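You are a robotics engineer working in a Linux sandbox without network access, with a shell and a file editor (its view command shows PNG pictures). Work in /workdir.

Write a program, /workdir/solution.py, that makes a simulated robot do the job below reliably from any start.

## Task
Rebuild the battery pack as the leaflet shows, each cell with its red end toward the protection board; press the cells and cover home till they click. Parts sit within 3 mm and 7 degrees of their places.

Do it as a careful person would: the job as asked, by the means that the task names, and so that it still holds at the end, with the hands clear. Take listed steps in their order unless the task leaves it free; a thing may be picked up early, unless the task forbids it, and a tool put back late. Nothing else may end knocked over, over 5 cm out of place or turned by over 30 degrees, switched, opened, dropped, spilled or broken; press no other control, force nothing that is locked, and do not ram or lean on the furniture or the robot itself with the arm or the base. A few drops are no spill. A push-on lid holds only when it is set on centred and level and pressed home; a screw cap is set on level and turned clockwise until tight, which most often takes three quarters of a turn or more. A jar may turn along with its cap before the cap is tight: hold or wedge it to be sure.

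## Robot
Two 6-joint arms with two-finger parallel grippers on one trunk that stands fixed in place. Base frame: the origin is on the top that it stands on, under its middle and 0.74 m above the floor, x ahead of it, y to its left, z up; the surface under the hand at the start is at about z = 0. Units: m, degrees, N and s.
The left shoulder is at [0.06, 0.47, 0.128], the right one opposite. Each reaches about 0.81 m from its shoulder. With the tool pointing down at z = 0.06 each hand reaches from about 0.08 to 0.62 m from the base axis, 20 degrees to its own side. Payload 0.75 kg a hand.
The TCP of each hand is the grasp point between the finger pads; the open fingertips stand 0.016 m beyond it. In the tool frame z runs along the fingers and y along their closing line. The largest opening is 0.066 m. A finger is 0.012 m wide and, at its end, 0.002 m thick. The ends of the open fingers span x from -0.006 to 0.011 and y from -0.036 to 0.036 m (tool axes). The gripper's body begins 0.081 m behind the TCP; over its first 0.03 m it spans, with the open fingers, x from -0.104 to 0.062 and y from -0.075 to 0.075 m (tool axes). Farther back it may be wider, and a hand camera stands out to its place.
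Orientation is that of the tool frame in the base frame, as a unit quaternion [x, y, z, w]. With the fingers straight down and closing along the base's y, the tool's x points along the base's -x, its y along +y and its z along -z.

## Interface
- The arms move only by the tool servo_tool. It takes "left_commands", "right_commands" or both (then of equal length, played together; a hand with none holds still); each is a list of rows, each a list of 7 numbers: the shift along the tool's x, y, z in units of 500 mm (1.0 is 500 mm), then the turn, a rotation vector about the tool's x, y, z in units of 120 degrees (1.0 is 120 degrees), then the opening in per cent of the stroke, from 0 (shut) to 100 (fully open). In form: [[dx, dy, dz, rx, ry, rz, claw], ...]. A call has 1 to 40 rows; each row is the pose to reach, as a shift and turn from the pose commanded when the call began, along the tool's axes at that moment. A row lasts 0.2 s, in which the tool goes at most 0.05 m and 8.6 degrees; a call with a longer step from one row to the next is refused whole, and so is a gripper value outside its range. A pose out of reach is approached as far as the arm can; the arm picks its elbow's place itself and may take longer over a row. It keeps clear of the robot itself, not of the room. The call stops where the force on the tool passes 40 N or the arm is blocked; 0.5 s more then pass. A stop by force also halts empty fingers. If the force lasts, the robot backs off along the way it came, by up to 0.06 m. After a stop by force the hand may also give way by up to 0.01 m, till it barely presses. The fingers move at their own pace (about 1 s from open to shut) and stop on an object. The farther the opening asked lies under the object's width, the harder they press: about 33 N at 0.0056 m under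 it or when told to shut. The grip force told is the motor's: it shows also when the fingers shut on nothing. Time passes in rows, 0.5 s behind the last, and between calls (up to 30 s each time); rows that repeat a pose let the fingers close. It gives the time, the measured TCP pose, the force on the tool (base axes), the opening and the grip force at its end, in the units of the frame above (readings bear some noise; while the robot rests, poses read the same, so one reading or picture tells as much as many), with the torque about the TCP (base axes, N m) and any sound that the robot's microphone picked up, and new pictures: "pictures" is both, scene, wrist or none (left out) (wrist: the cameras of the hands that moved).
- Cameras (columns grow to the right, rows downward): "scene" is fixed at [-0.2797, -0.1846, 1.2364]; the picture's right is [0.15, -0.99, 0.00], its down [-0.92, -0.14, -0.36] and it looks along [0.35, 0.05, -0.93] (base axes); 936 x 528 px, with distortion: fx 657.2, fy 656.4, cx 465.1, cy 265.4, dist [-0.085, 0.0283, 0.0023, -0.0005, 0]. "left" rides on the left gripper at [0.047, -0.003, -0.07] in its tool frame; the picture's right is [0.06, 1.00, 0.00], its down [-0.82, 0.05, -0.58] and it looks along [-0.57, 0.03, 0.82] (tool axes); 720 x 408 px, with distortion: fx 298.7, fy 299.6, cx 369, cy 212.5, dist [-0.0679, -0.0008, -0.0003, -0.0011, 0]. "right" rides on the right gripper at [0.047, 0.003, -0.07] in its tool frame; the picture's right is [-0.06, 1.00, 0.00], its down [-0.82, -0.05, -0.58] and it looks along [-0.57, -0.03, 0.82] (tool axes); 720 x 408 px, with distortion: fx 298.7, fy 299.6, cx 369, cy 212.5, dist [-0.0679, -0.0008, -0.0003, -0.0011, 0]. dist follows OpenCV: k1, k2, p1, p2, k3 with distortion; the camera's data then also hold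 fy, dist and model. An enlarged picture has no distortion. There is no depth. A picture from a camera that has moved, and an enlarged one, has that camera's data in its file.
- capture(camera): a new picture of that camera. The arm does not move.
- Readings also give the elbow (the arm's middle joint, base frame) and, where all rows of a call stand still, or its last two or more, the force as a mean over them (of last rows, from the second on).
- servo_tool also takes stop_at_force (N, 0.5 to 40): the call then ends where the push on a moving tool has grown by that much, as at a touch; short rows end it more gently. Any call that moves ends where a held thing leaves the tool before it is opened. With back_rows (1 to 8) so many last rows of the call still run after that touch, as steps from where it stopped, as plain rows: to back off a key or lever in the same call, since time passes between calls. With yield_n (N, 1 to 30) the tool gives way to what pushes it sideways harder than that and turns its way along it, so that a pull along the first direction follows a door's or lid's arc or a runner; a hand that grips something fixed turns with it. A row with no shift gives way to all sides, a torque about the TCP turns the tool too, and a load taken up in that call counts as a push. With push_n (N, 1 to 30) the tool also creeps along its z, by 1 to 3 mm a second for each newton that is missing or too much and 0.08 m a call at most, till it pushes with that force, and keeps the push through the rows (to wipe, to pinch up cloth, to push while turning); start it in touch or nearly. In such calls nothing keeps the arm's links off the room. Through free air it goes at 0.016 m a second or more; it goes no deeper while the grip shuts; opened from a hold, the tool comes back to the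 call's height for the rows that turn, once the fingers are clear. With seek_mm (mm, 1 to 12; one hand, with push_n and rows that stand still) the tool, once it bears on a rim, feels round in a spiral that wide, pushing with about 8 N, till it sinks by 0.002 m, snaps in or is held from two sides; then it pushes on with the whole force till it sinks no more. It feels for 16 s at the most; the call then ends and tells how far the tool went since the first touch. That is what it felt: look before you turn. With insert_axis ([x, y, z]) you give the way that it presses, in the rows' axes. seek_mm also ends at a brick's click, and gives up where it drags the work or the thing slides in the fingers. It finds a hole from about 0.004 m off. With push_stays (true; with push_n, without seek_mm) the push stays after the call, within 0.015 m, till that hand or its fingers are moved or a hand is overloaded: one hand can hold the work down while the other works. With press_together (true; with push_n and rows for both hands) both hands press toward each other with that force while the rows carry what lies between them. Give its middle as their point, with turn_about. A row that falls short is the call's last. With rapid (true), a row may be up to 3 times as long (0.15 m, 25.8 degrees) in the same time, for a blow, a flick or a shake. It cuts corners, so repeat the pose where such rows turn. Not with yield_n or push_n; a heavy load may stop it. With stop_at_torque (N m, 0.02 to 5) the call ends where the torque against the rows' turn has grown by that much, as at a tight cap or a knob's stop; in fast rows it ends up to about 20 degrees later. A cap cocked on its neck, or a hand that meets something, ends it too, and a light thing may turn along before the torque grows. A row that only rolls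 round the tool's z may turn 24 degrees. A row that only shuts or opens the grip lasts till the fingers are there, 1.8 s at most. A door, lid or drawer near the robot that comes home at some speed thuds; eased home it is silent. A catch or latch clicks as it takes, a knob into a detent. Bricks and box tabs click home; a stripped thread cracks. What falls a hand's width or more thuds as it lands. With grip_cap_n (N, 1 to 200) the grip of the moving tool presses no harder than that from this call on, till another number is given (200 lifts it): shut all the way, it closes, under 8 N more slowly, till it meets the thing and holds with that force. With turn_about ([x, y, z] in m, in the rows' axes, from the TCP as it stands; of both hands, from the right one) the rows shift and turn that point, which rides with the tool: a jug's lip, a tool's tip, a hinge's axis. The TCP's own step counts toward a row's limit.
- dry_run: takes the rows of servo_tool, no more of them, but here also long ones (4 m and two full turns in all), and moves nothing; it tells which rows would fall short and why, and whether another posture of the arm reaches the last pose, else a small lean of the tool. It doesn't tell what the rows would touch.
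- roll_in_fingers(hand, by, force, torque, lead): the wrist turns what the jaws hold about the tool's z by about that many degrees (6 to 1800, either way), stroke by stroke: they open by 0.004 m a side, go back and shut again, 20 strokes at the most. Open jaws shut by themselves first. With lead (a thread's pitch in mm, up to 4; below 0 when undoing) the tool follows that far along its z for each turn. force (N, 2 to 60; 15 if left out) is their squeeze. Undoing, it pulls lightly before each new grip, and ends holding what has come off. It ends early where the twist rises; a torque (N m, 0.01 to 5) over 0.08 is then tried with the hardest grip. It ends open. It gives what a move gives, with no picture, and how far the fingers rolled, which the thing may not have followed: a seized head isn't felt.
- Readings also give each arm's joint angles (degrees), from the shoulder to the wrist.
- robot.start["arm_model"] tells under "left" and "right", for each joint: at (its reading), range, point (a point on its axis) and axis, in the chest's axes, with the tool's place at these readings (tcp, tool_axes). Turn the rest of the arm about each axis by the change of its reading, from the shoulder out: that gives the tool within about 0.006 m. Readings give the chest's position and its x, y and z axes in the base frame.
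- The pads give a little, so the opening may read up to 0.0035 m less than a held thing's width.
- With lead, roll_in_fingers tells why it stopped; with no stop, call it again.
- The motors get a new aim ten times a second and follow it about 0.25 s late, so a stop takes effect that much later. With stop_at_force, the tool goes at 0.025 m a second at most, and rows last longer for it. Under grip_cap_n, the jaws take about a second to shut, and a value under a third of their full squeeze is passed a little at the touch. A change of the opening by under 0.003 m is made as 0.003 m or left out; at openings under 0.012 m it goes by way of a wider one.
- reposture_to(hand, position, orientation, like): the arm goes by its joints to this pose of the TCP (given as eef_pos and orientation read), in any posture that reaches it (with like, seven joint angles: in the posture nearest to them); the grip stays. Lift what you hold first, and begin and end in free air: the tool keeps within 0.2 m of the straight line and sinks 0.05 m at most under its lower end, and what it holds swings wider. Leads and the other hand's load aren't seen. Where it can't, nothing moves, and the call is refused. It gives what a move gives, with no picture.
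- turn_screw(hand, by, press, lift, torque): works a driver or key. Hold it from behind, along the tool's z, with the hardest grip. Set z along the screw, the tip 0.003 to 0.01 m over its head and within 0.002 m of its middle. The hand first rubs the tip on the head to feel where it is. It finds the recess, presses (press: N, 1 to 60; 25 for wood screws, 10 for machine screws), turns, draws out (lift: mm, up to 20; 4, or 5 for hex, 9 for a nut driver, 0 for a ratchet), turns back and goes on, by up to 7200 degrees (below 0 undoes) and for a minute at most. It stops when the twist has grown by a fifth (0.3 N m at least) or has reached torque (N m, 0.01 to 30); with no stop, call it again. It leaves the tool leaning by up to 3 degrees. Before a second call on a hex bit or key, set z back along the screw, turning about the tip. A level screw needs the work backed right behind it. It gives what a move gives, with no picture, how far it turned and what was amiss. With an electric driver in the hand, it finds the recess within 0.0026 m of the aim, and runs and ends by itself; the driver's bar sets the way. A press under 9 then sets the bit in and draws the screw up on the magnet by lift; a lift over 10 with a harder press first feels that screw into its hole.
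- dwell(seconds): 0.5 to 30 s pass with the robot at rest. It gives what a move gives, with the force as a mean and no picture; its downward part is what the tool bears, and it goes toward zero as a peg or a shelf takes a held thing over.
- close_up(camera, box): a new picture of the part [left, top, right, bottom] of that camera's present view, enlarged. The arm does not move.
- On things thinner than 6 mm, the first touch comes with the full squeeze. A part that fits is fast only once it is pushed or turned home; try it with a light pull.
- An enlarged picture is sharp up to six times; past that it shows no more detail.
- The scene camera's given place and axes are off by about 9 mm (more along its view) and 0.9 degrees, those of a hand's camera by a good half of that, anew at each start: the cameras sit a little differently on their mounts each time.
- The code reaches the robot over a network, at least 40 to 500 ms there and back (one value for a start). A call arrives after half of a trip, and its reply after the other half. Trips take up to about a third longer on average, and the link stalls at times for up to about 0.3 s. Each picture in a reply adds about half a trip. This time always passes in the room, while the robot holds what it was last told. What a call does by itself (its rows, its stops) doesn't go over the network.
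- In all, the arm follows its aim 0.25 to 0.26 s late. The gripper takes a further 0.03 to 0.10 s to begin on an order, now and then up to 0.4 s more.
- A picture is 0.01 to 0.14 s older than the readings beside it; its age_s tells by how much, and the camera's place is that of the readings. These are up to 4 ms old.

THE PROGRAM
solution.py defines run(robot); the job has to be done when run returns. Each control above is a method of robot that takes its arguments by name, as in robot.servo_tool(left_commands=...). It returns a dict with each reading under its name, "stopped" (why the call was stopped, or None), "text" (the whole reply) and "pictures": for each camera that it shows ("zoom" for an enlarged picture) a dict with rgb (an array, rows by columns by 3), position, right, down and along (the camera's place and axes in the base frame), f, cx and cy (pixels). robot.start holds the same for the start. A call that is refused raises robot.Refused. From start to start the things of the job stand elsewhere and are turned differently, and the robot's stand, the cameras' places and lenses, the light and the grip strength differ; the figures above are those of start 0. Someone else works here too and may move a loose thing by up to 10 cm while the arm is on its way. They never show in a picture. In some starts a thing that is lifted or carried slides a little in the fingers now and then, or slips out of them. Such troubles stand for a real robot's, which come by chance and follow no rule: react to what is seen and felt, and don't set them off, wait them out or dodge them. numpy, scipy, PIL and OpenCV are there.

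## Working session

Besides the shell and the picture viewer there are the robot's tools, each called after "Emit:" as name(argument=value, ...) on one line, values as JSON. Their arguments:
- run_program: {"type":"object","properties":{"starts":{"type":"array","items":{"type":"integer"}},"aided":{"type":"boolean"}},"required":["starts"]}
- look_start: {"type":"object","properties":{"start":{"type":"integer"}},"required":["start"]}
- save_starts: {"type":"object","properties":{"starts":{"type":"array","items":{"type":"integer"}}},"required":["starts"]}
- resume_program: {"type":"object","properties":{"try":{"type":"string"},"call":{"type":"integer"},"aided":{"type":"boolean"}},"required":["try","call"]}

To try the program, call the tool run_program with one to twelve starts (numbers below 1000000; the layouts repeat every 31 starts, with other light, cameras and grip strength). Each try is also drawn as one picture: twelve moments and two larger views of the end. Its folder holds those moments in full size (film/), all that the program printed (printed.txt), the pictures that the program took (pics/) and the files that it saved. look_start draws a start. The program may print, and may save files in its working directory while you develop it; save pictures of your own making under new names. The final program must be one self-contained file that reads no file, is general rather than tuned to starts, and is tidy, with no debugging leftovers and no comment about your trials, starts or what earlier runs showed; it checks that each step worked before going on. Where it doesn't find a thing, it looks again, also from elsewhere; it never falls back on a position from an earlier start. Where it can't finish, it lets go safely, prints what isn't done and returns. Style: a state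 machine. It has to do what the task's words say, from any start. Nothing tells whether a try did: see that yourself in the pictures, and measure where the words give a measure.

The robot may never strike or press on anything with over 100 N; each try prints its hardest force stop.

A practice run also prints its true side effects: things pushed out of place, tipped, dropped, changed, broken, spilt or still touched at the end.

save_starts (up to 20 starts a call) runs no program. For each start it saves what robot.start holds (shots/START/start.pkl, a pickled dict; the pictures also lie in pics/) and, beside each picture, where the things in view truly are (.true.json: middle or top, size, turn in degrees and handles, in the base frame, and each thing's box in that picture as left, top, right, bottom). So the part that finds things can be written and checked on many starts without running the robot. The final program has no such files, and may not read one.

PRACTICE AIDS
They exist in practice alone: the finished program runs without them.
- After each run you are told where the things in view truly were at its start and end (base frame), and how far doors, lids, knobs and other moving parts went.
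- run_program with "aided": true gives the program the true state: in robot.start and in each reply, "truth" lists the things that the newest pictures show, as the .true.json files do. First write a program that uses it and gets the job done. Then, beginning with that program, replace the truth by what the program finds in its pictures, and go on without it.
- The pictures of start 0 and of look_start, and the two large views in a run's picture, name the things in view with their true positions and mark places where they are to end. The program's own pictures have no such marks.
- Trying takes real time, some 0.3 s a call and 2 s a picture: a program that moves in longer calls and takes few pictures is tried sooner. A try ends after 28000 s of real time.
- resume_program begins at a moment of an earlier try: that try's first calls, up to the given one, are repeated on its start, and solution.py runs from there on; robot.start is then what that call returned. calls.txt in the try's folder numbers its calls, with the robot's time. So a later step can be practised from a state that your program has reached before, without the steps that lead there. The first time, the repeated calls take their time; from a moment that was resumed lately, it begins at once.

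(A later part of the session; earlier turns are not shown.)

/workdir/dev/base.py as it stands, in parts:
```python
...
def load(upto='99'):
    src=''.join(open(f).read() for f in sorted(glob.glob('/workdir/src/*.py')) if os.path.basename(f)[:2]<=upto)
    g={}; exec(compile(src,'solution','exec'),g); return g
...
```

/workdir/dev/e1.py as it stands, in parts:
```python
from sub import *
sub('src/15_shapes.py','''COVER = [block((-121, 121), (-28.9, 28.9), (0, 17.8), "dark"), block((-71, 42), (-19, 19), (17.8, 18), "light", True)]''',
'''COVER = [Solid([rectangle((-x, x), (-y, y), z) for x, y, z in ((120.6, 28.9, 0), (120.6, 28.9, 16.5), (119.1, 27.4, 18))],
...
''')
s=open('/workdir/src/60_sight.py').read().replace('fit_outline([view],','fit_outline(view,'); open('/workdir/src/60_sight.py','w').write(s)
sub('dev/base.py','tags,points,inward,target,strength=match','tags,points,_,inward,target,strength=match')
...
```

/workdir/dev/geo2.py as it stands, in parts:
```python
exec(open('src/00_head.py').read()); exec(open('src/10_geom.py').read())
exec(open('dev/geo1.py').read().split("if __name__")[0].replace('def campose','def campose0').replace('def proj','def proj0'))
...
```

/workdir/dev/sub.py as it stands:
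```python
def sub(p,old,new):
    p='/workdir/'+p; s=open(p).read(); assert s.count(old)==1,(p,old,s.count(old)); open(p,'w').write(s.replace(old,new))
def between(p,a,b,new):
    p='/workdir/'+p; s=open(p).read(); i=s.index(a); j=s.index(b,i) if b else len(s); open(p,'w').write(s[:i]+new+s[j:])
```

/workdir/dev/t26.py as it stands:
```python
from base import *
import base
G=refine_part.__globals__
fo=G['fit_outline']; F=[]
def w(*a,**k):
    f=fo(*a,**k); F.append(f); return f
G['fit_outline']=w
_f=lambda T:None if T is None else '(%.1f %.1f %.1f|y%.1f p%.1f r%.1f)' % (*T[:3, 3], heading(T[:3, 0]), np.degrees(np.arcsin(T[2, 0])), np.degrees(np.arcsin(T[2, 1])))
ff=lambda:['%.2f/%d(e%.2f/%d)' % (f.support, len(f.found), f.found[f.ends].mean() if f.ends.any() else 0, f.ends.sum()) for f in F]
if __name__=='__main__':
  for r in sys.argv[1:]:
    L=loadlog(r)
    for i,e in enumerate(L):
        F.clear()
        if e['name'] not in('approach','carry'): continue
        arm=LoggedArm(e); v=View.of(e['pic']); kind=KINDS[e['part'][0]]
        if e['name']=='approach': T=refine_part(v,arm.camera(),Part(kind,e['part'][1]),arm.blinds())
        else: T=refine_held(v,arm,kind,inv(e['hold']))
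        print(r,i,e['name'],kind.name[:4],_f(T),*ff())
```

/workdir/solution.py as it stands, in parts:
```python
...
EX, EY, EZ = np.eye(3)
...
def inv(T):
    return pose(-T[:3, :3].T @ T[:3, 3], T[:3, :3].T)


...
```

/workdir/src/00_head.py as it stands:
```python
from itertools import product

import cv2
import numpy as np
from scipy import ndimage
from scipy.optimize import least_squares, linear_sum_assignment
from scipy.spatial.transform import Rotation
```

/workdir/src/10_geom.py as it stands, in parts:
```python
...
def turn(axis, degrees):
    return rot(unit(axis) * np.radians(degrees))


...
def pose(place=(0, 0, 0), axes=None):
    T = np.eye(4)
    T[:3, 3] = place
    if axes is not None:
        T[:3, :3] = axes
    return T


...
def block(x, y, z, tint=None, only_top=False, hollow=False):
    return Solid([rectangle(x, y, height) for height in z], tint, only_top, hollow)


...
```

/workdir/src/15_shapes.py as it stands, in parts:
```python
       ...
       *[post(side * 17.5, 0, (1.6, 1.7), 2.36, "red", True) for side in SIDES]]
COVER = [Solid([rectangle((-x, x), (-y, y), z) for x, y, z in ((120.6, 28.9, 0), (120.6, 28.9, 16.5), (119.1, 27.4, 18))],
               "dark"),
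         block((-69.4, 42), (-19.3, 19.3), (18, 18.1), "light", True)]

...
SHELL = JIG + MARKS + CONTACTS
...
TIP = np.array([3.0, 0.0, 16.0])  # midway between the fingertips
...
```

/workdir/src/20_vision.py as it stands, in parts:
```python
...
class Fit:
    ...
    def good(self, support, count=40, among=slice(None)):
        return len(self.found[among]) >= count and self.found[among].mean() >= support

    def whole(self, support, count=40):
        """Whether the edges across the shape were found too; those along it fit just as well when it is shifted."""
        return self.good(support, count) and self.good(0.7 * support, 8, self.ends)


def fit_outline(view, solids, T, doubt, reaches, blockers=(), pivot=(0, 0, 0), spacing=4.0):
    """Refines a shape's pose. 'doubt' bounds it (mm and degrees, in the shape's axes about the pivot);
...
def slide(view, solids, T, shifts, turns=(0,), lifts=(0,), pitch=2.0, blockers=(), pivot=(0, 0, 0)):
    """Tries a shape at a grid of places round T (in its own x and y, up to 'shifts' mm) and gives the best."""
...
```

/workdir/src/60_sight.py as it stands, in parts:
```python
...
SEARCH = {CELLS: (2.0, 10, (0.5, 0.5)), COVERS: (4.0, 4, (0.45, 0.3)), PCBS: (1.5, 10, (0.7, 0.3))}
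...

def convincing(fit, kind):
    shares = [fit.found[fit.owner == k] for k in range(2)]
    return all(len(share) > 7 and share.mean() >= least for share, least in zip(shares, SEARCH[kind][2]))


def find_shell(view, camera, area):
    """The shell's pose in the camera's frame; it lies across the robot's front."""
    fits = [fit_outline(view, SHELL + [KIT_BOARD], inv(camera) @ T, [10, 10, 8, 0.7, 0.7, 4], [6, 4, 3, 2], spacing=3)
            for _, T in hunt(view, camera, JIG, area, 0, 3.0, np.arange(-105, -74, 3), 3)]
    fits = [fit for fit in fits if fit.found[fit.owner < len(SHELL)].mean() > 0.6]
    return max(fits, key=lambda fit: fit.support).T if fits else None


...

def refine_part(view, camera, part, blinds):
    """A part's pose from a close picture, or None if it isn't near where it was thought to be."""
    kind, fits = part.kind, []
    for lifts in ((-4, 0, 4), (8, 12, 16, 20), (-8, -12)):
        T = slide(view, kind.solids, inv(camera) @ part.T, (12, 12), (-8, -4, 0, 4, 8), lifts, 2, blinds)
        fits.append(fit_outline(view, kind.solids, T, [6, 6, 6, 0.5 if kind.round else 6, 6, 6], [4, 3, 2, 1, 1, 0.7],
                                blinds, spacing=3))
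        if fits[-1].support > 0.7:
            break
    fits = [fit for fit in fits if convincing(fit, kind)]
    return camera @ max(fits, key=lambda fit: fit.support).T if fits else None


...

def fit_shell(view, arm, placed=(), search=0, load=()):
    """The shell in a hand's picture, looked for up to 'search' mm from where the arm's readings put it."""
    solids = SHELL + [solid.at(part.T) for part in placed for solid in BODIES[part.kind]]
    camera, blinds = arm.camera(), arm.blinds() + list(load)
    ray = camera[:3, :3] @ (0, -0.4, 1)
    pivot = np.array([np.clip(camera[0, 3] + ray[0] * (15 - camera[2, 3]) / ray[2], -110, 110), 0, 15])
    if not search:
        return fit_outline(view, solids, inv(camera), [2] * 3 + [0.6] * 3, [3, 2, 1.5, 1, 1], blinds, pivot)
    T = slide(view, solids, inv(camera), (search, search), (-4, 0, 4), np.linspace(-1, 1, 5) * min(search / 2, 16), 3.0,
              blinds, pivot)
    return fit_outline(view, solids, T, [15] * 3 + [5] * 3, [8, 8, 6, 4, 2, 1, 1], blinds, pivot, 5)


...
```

View /workdir/dev/a.png

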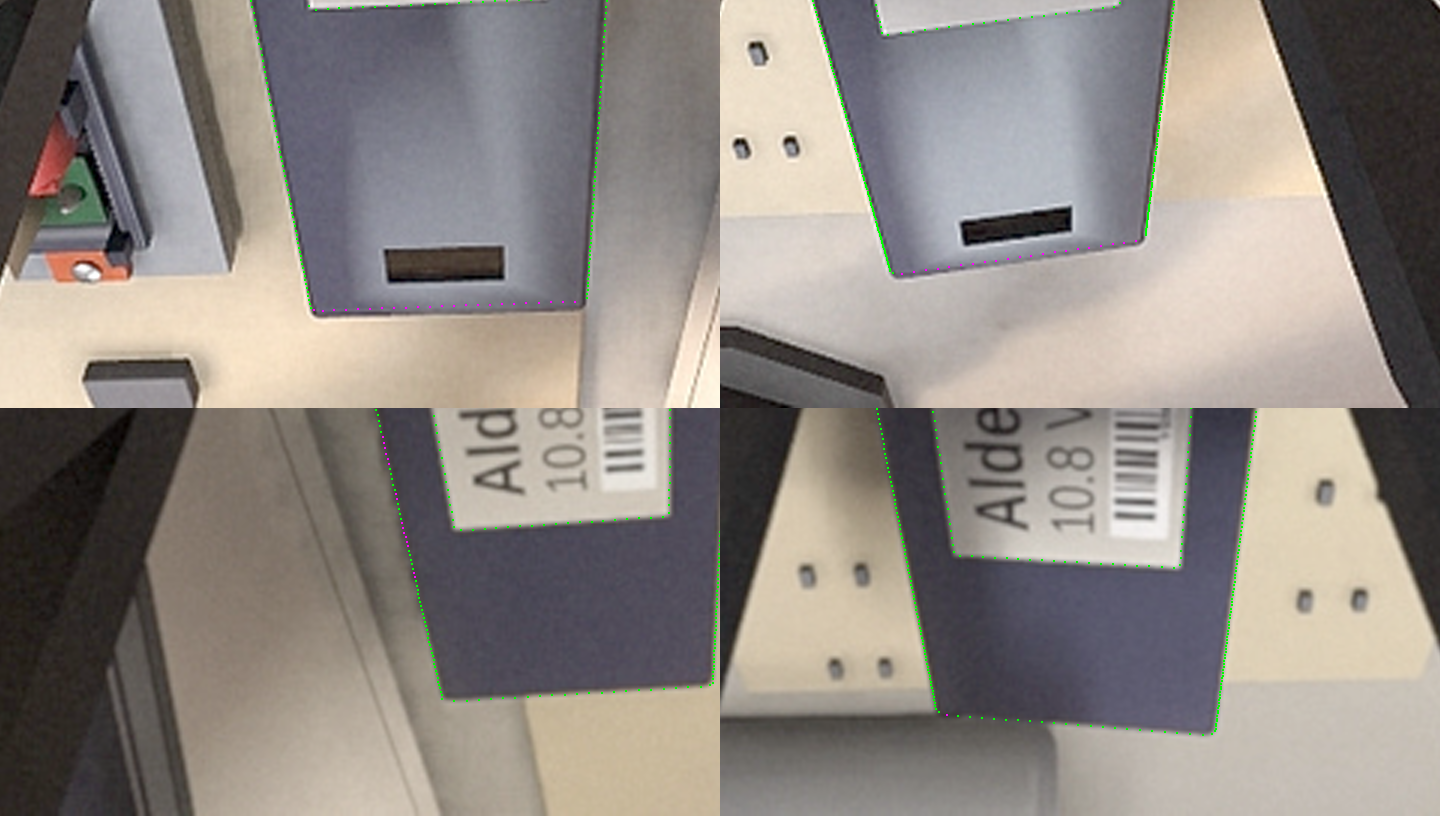

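```bash
cd /workdir/dev; grep -h -A12 '"battery cover"' ../shots/0/pics/000_scene.true.json | head -30; python - <<'EOF'
import json
for t in json.load(open('/workdir/shots/0/pics/000_scene.true.json'))['things']: print(t['name'],t.get('size'))
EOF
cat t25.py
```

```text
{"time_s": 0.0, "things": [{"name": "green protection board", "centre": [0.252, -0.32, 0.01], "size": [0.018, 0.044, 0.02], "yaw": -17.0, "tilt": 0, "foot_top_z": [0.0, 0.02], "box": [558, 235, 581, 250]}, {"name": "green cell", "centre": [0.073, 0.076, 0.009], "size": [0.065, 0.018, 0.018], "yaw": 100.0, "tilt": 166, "foot_top_z": [-0.002, 0.02], "box": [356, 290, 377, 300]}, {"name": "green cell", "centre": [0.151, 0.0, 0.015], "size": [0.065, 0.018, 0.018], "yaw": 90.0, "tilt": 0, "foot_top_z": [0.005, 0.024], "box": [388, 256, 421, 270]}, {"name": "green cell", "centre": [0.118, -0.096, 0.014], "size": [0.065, 0.018, 0.018], "yaw": -117.0, "tilt": 11, "foot_top_z": [0.003, 0.025], "box": [434, 273, 466, 298]}, {"name": "green cell", "centre": [0.026, -0.185, 0.009], "size": [0.065, 0.018, 0.018], "yaw": 71.0, "tilt": 42, "foot_top_z": [-0.004, 0.022], "box": [471, 326, 505, 350]}, {"name": "green cell", "centre": [0.233, 0.13, 0.015], "size": [0.065, 0.018, 0.018], "yaw": 90.0, "tilt": 0, "foot_top_z": [0.005, 0.024], "box": [333, 210, 366, 224]}, {"name": "green cell", "centre": [0.308, 0.13, 0.015], "size": [0.065, 0.018, 0.018], "yaw": -90.0, "tilt": 0, "foot_top_z": [0.005, 0.024], "box": [342, 178, 374, 191]}, {"name": "battery cover", "centre": [0.321, -0.07, 0.014], "size": [0.242, 0.058, 0.018], "yaw": -90.0, "tilt": 0, "foot_top_z": [0.005, 0.023], "box": [393, 170, 513, 214]}, {"name": "battery shell", "centre": [0.233, -0.05, 0.019], "size": [0.272, 0.084, 0.027], "yaw": -90.0, "tilt": 0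, "foot_top_z": [0.005, 0.032], "box": [367, 202, 506, 259]}, {"name": "beige kit board", "centre": [0.233, -0.05, 0.006], "size": [0.44, 0.24, 0.011], "yaw": -90.0, "tilt": 0, "foot_top_z": [0.0, 0.011], "box": [320, 165, 550, 303]}, {"name": "battery leaflet", "centre": [0.482, -0.051, 0.133], "size": [0.42, 0.193, 0.265], "yaw": -93.0, "tilt": 0, "foot_top_z": [0.0, 0.265], "box": [350, 10, 575, 184]}, {"name": "grey tray", "centre": [0.338, 0.325, 0.02], "size": [0.27, 0.19, 0.04], "yaw": -90.0, "tilt": 0, "foot_top_z": [0.0, 0.04], "box": [201, 108, 343, 210]}, {"name": "yellow cloth", "centre": [0.346, 0.346, 0.023], "corners": [[0.27, 0.45, 0.005], [0.318, 0.247, 0.023], [0.367, 0.235, 0.005], [0.339, 0.456, 0.03]], "top_z": 0.057, "own_corners": [[0.367, 0.235, 0.005], [0.377, 0.349, 0.005], [0.267, 0.422, 0.005], [0.401, 0.314, 0.005]], "lies_open": 0.21, "box": [230, 122, 319, 175]}]}
green protection board [0.018, 0.044, 0.02]
green cell [0.065, 0.018, 0.018]
green cell [0.065, 0.018, 0.018]
green cell [0.065, 0.018, 0.018]
green cell [0.065, 0.018, 0.018]
green cell [0.065, 0.018, 0.018]
green cell [0.065, 0.018, 0.018]
battery cover [0.242, 0.058, 0.018]
battery shell [0.272, 0.084, 0.027]
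beige kit board [0.44, 0.24, 0.011]
battery leaflet [0.42, 0.193, 0.265]
grey tray [0.27, 0.19, 0.04]
yellow cloth None
from base import *
from scipy.optimize import minimize
D=[]
for run,ids in (('14',(37,38,39)),('15:0',(54,55)),('15:13',(45,46))):
    L=loadlog(run)
    for i in ids:
        e=L[i]; v=View.of(e['pic']); a=LoggedArm(e); cam=a.camera()
        if e['name']=='carry': P=e['tool']@inv(e['hold']); T=inv(cam)@P; T=inv(a.mount)@pose(inv(e['hold'])[:3,3],turn(EZ,round(heading(inv(e['hold'])[:3,0])/180)*180)@np.diag([1,-1,-1]))
        else: P=e['part'][1]; P=pose(P[:3,3],turn(EZ,heading(P[:3,0]))) if e['name']=='approach' else pose((0,0,20)); T=inv(cam)@P
        if run=='14' and i==39: continue
        T=slide(v,COVER,T,(12,12),(-4,0,4),(-4,0,4),2,a.blinds())
        D.append((run,i,v,T,a.blinds(),e['name'],cam))
def model(p):
    L,W,c,x0,x1,w=p; h=18
    return [Solid([rectangle((-L+d,L-d),(-W+d,W-d),z) for d,z in ((0,0),(0,h-c),(c,h))],'dark'),block((x0,x1),(-w,w),(h,h+.1),'light',True)]
def fits(sol,roll): return [fit_outline([v],sol,T,[6,6,6,roll,6,6],[4,3,2,1,1,.7],b,spacing=3) for run,i,v,T,b,n,cam in D]
def report(sol):
    for d,f,g in zip(D,fits(sol,.02),fits(sol,6)): print(d[0],d[1],d[5],'%.2f'%f.support,(d[6]@f.T)[:3,3],'free %.2f'%g.support,unstep(inv(f.T)@g.T)/DEGREES,np.array([f.found[f.owner==k].mean() for k in (0,1)]))
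report(COVER)
p=np.array([121,28.9,1.5,-71,42,19])
for it in range(3):
    Ts=[f.T for f in fits(model(p),.02)]
    def cost(p):
        sol=model(p); t=0
        for (run,i,v,_,b,n,cam),T in zip(D,Ts):
            tags,pts,inw,tg,st=match(v,sol,T,4,b,3); m=((tg-v.pixels(move(T,pts)))*inw).sum(1)
            t-=(st*np.exp(-(m/1.0)**2)).mean()
        return t/len(D)
    r=minimize(cost,p,method='Powell',options=dict(xtol=.02,maxfev=150),bounds=[(119,123),(28,30),(.3,4),(-73,-69),(40,44),(18,20)]); p=r.x; print(p,r.fun)
report(model(p))
mont([gam(overlay(d[2],model(p),T,d[4],up=1)) for d,T in zip(D,Ts)])
```

```bash
cd /workdir/dev; cat > e2.py <<'EOF'
from sub import *
sub('src/15_shapes.py','((120.6, 28.9, 0), (120.6, 28.9, 16.5), (119.1, 27.4, 18))','((121, 28.9, 0), (121, 28.9, 16.5), (120.5, 27.4, 18))')
sub('src/15_shapes.py','block((-69.4, 42), (-19.3','block((-70.8, 40.6), (-19.3')
between('src/60_sight.py','def convincing','def find_shell','''def convincing(fit, kind):
    return fit.whole(0.5, 16) and all(fit.good(least, 8, fit.owner == k) for k, least in enumerate(SEARCH[kind][2]))


''')
sub('src/60_sight.py','''fit.found[fit.owner < len(SHELL)].mean() > 0.6]''','''fit.good(0.6, 40, fit.owner < len(SHELL))]''')
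between('src/60_sight.py','def refine_part','def fit_shell','''def best_fit(fits):
    """The pose that the best of some fits gives, if it is good enough; no more are made after a very good one."""
    best = None
    for fit in fits:
        if fit.whole(best.support if best else 0.6):
            best = fit
        if fit.whole(0.75):
            break
    return best and best.T


def refine_part(view, camera, part, blinds):
    """A part's pose from a close picture, or None if it isn't near where it was thought to be."""
    solids, doubt = part.kind.solids, [6, 6, 6, 0.5 if part.kind.round else 6, 6, 6]
    starts = (slide(view, solids, inv(camera) @ part.T, (12, 12), (-8, -4, 0, 4, 8), lifts, 2, blinds)
              for lifts in ((-4, 0, 4), (8, 12, 16, 20), (-8, -12)))
    T = best_fit(fit_outline(view, solids, T, doubt, [4, 3, 2, 1, 1, 0.7], blinds, spacing=3) for T in starts)
    return None if T is None else camera @ T


def refine_held(view, arm, kind, held):
    """A held part's pose in the tool's frame, where it may have slid or swung between the fingers; or None."""
    blinds, doubt = arm.blinds(), [4, 2, 4, 0.5 if kind.round else 4, 6, 3]
    swung = [inv(arm.mount) @ pose(TIP, turn(EY, swing)) @ pose(-TIP) @ held for swing in (0, -12, 12, -25, 25)]
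    starts = chain(swung[:1], (slide(view, kind.solids, T, (24, 2), (0,), (-8, -4, 0, 4), 2, blinds) for T in swung))
    T = best_fit(fit_outline(view, kind.solids, T, doubt, [3, 2, 1.5, 1, 0.7], blinds, spacing=3) for T in starts)
    return None if T is None else arm.mount @ T


''')
sub('src/00_head.py','from itertools import product','from itertools import chain, product')
EOF
python e2.py; python t26.py 14 15:0 15:13 | grep -v "prot"
```

```text
14 18 approach cell (-180.0 74.0 15.4|y-0.0 p-3.3 r0.0) 0.82/242(e0.58/79)
14 19 carry cell (0.8 -0.0 9.0|y-179.9 p-0.6 r-0.0) 0.90/159(e0.97/73)
14 20 approach cell (-179.7 -1.0 15.6|y-179.9 p0.6 r0.0) 0.96/248(e0.94/79)
14 22 approach cell (-192.3 10.7 13.3|y89.3 p0.9 r0.0) 0.87/244(e0.67/79)
14 23 carry cell (5.0 -0.0 8.9|y179.5 p2.8 r-0.0) 0.95/169(e0.97/78)
14 24 approach cell (152.2 -87.6 18.5|y-179.9 p-0.9 r-0.0) 0.80/252(e0.65/78)
14 26 approach cell (89.6 -98.9 13.9|y86.4 p0.9 r0.0) 0.95/248(e0.91/76)
14 27 carry cell (4.1 2.4 5.8|y-179.4 p2.7 r-0.0) 0.85/170(e0.91/70)
14 28 approach cell (148.7 -51.2 16.9|y-171.4 p-0.1 r-0.0) 0.94/249(e0.87/77)
14 29 carry cell (3.3 2.3 7.9|y-0.0 p-0.6 r0.0) 0.81/175(e0.88/75)
14 30 approach cell (-121.1 -114.4 11.9|y-33.4 p1.8 r0.0) 0.78/233(e0.82/71)
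14 31 carry cell (4.8 0.3 8.4|y-180.0 p1.3 r0.0) 0.90/172(e0.85/79)
14 32 approach cell (30.4 -103.4 15.6|y-134.2 p0.2 r0.0) 0.95/254(e0.93/80)
14 33 carry cell (10.9 2.7 6.0|y-0.7 p4.7 r-0.0) 0.76/208(e0.67/75)
14 37 approach cove (86.3 95.8 4.2|y-2.3 p0.3 r0.3) 0.88/678(e1.00/94)
14 38 carry cove (3.5 2.3 21.0|y-0.3 p0.7 r-1.0) 0.98/800(e1.00/98)
15:0 39 approach cell (-179.8 75.1 13.6|y-0.3 p0.9 r-0.0) 0.82/241(e0.69/72)
15:0 40 carry cell (1.5 0.1 10.5|y-179.8 p-0.3 r0.0) 0.91/168(e0.85/73)
15:0 41 approach cell (-179.7 -0.3 16.0|y180.0 p-0.4 r-0.0) 0.84/247(e0.65/75)
15:0 42 carry cell (2.8 -0.0 9.3|y-179.3 p0.6 r0.0) 0.99/166(e0.99/72)
15:0 43 approach cell (46.2 -114.5 14.9|y-26.6 p0.5 r0.0) 0.99/238(e0.99/74)
15:0 44 carry cell (2.9 0.1 8.5|y0.4 p0.2 r0.0) 0.84/173(e0.65/75)
15:0 45 approach cell (-52.3 -82.8 11.5|y179.3 p1.6 r0.0) 0.88/229(e0.77/69)
15:0 46 carry cell (4.9 0.2 9.6|y179.7 p1.0 r-0.0) 0.91/170(e0.80/75)
15:0 47 approach cell (136.8 -206.0 11.0|y161.2 p-0.6 r0.0) 0.87/241(e0.65/72)
15:0 48 carry cell (2.4 0.2 12.4|y-178.6 p-2.6 r-0.0) 0.89/162(e0.80/69)
15:0 49 approach cell (-124.3 -159.8 11.0|y-169.1 p-1.1 r0.0) 0.91/239(e0.74/77)
15:0 50 carry cell (2.6 0.2 11.6|y-179.8 p-0.2 r0.0) 0.76/169(e0.74/72)
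15:0 54 approach cove (20.0 88.0 4.3|y0.0 p0.1 r0.4) 0.98/638(e1.00/58)
15:0 55 carry cove (1.4 -0.9 21.0|y180.0 p0.7 r5.8) 0.97/804(e1.00/56)
15:13 17 approach cell (-179.7 75.0 14.9|y0.1 p-0.7 r-0.1) 0.99/270(e0.99/79)
15:13 18 carry cell (2.8 0.0 8.1|y-179.9 p2.9 r0.0) 0.81/194(e0.72/83)
15:13 19 approach cell (-49.3 -82.0 15.8|y-180.0 p-1.0 r0.0) 0.97/289(e1.00/84)
15:13 20 carry cell (3.0 -0.1 7.7|y-179.5 p2.1 r0.0) 0.85/194(e0.83/83)
15:13 21 approach cell (163.6 -136.8 14.1|y-86.3 p-6.5 r0.1) 0.94/238(e0.88/81)
15:13 22 carry cell (3.6 0.1 6.7|y179.9 p9.3 r-0.1) 0.96/178(e0.95/87)
15:13 23 approach cell (-231.4 -4.4 9.5|y-96.0 p0.6 r-0.0) 0.97/285(e0.98/60)
15:13 24 carry cell (10.6 -0.1 10.9|y179.5 p2.5 r0.0) 0.97/221(e0.99/88)
15:13 25 approach cell (-130.0 -81.6 15.8|y175.0 p-1.3 r-0.0) 0.96/296(e0.99/83)
15:13 26 carry cell (11.5 0.1 7.2|y179.9 p1.1 r0.0) 0.98/222(e1.00/87)
15:13 29 approach cell (-13.2 -13.4 34.8|y1.3 p8.3 r-0.1) 0.86/235(e0.73/71)
15:13 30 carry cell (1.4 0.2 10.9|y-179.2 p-10.2 r-0.1) 0.91/163(e0.92/64)
15:13 31 approach cell (-32.3 -167.2 8.7|y-11.2 p-1.3 r-0.0) 0.96/264(e0.99/78)
15:13 32 carry cell (12.2 -0.1 9.6|y0.6 p-2.2 r-0.0) 0.92/244(e0.88/95)
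15:13 37 approach cove None 0.68/628(e0.21/56) 0.53/715(e0.20/50) 0.66/646(e0.14/57)
15:13 38 carry cove None 0.81/796(e0.25/55) 0.76/670(e0.07/98) 0.78/613(e0.10/93) 0.76/669(e0.07/98) 0.35/533(e0.29/69) 0.09/869(e0.07/102)
15:13 39 carry cove None 0.82/829(e0.27/52) 0.78/621(e0.09/93) 0.80/784(e0.20/82) 0.80/826(e0.13/54) 0.09/505(e0.23/60) 0.08/815(e0.49/45)
15:13 40 carry cove None 0.83/817(e0.25/55) 0.81/681(e0.09/102) 0.80/632(e0.04/98) 0.81/680(e0.09/102) 0.09/513(e0.33/66) 0.38/1058(e0.35/62)
15:13 41 carry cove None 0.79/861(e0.18/57) 0.79/786(e0.06/108) 0.32/641(e0.27/83) 0.79/788(e0.08/109) 0.10/587(e0.37/30) 0.11/919(e0.17/108)
15:13 42 carry cove None 0.73/878(e0.14/58) 0.74/898(e0.06/117) 0.36/779(e0.20/111) 0.73/878(e0.14/58) 0.08/609(e0.30/73) 0.12/916(e0.16/149)
15:13 45 approach cove (135.0 -146.8 4.3|y-135.7 p-1.1 r-3.2) 0.94/594(e1.00/90)
15:13 46 carry cove (3.9 0.6 19.7|y1.0 p8.0 r5.3) 0.97/746(e0.99/101)
```

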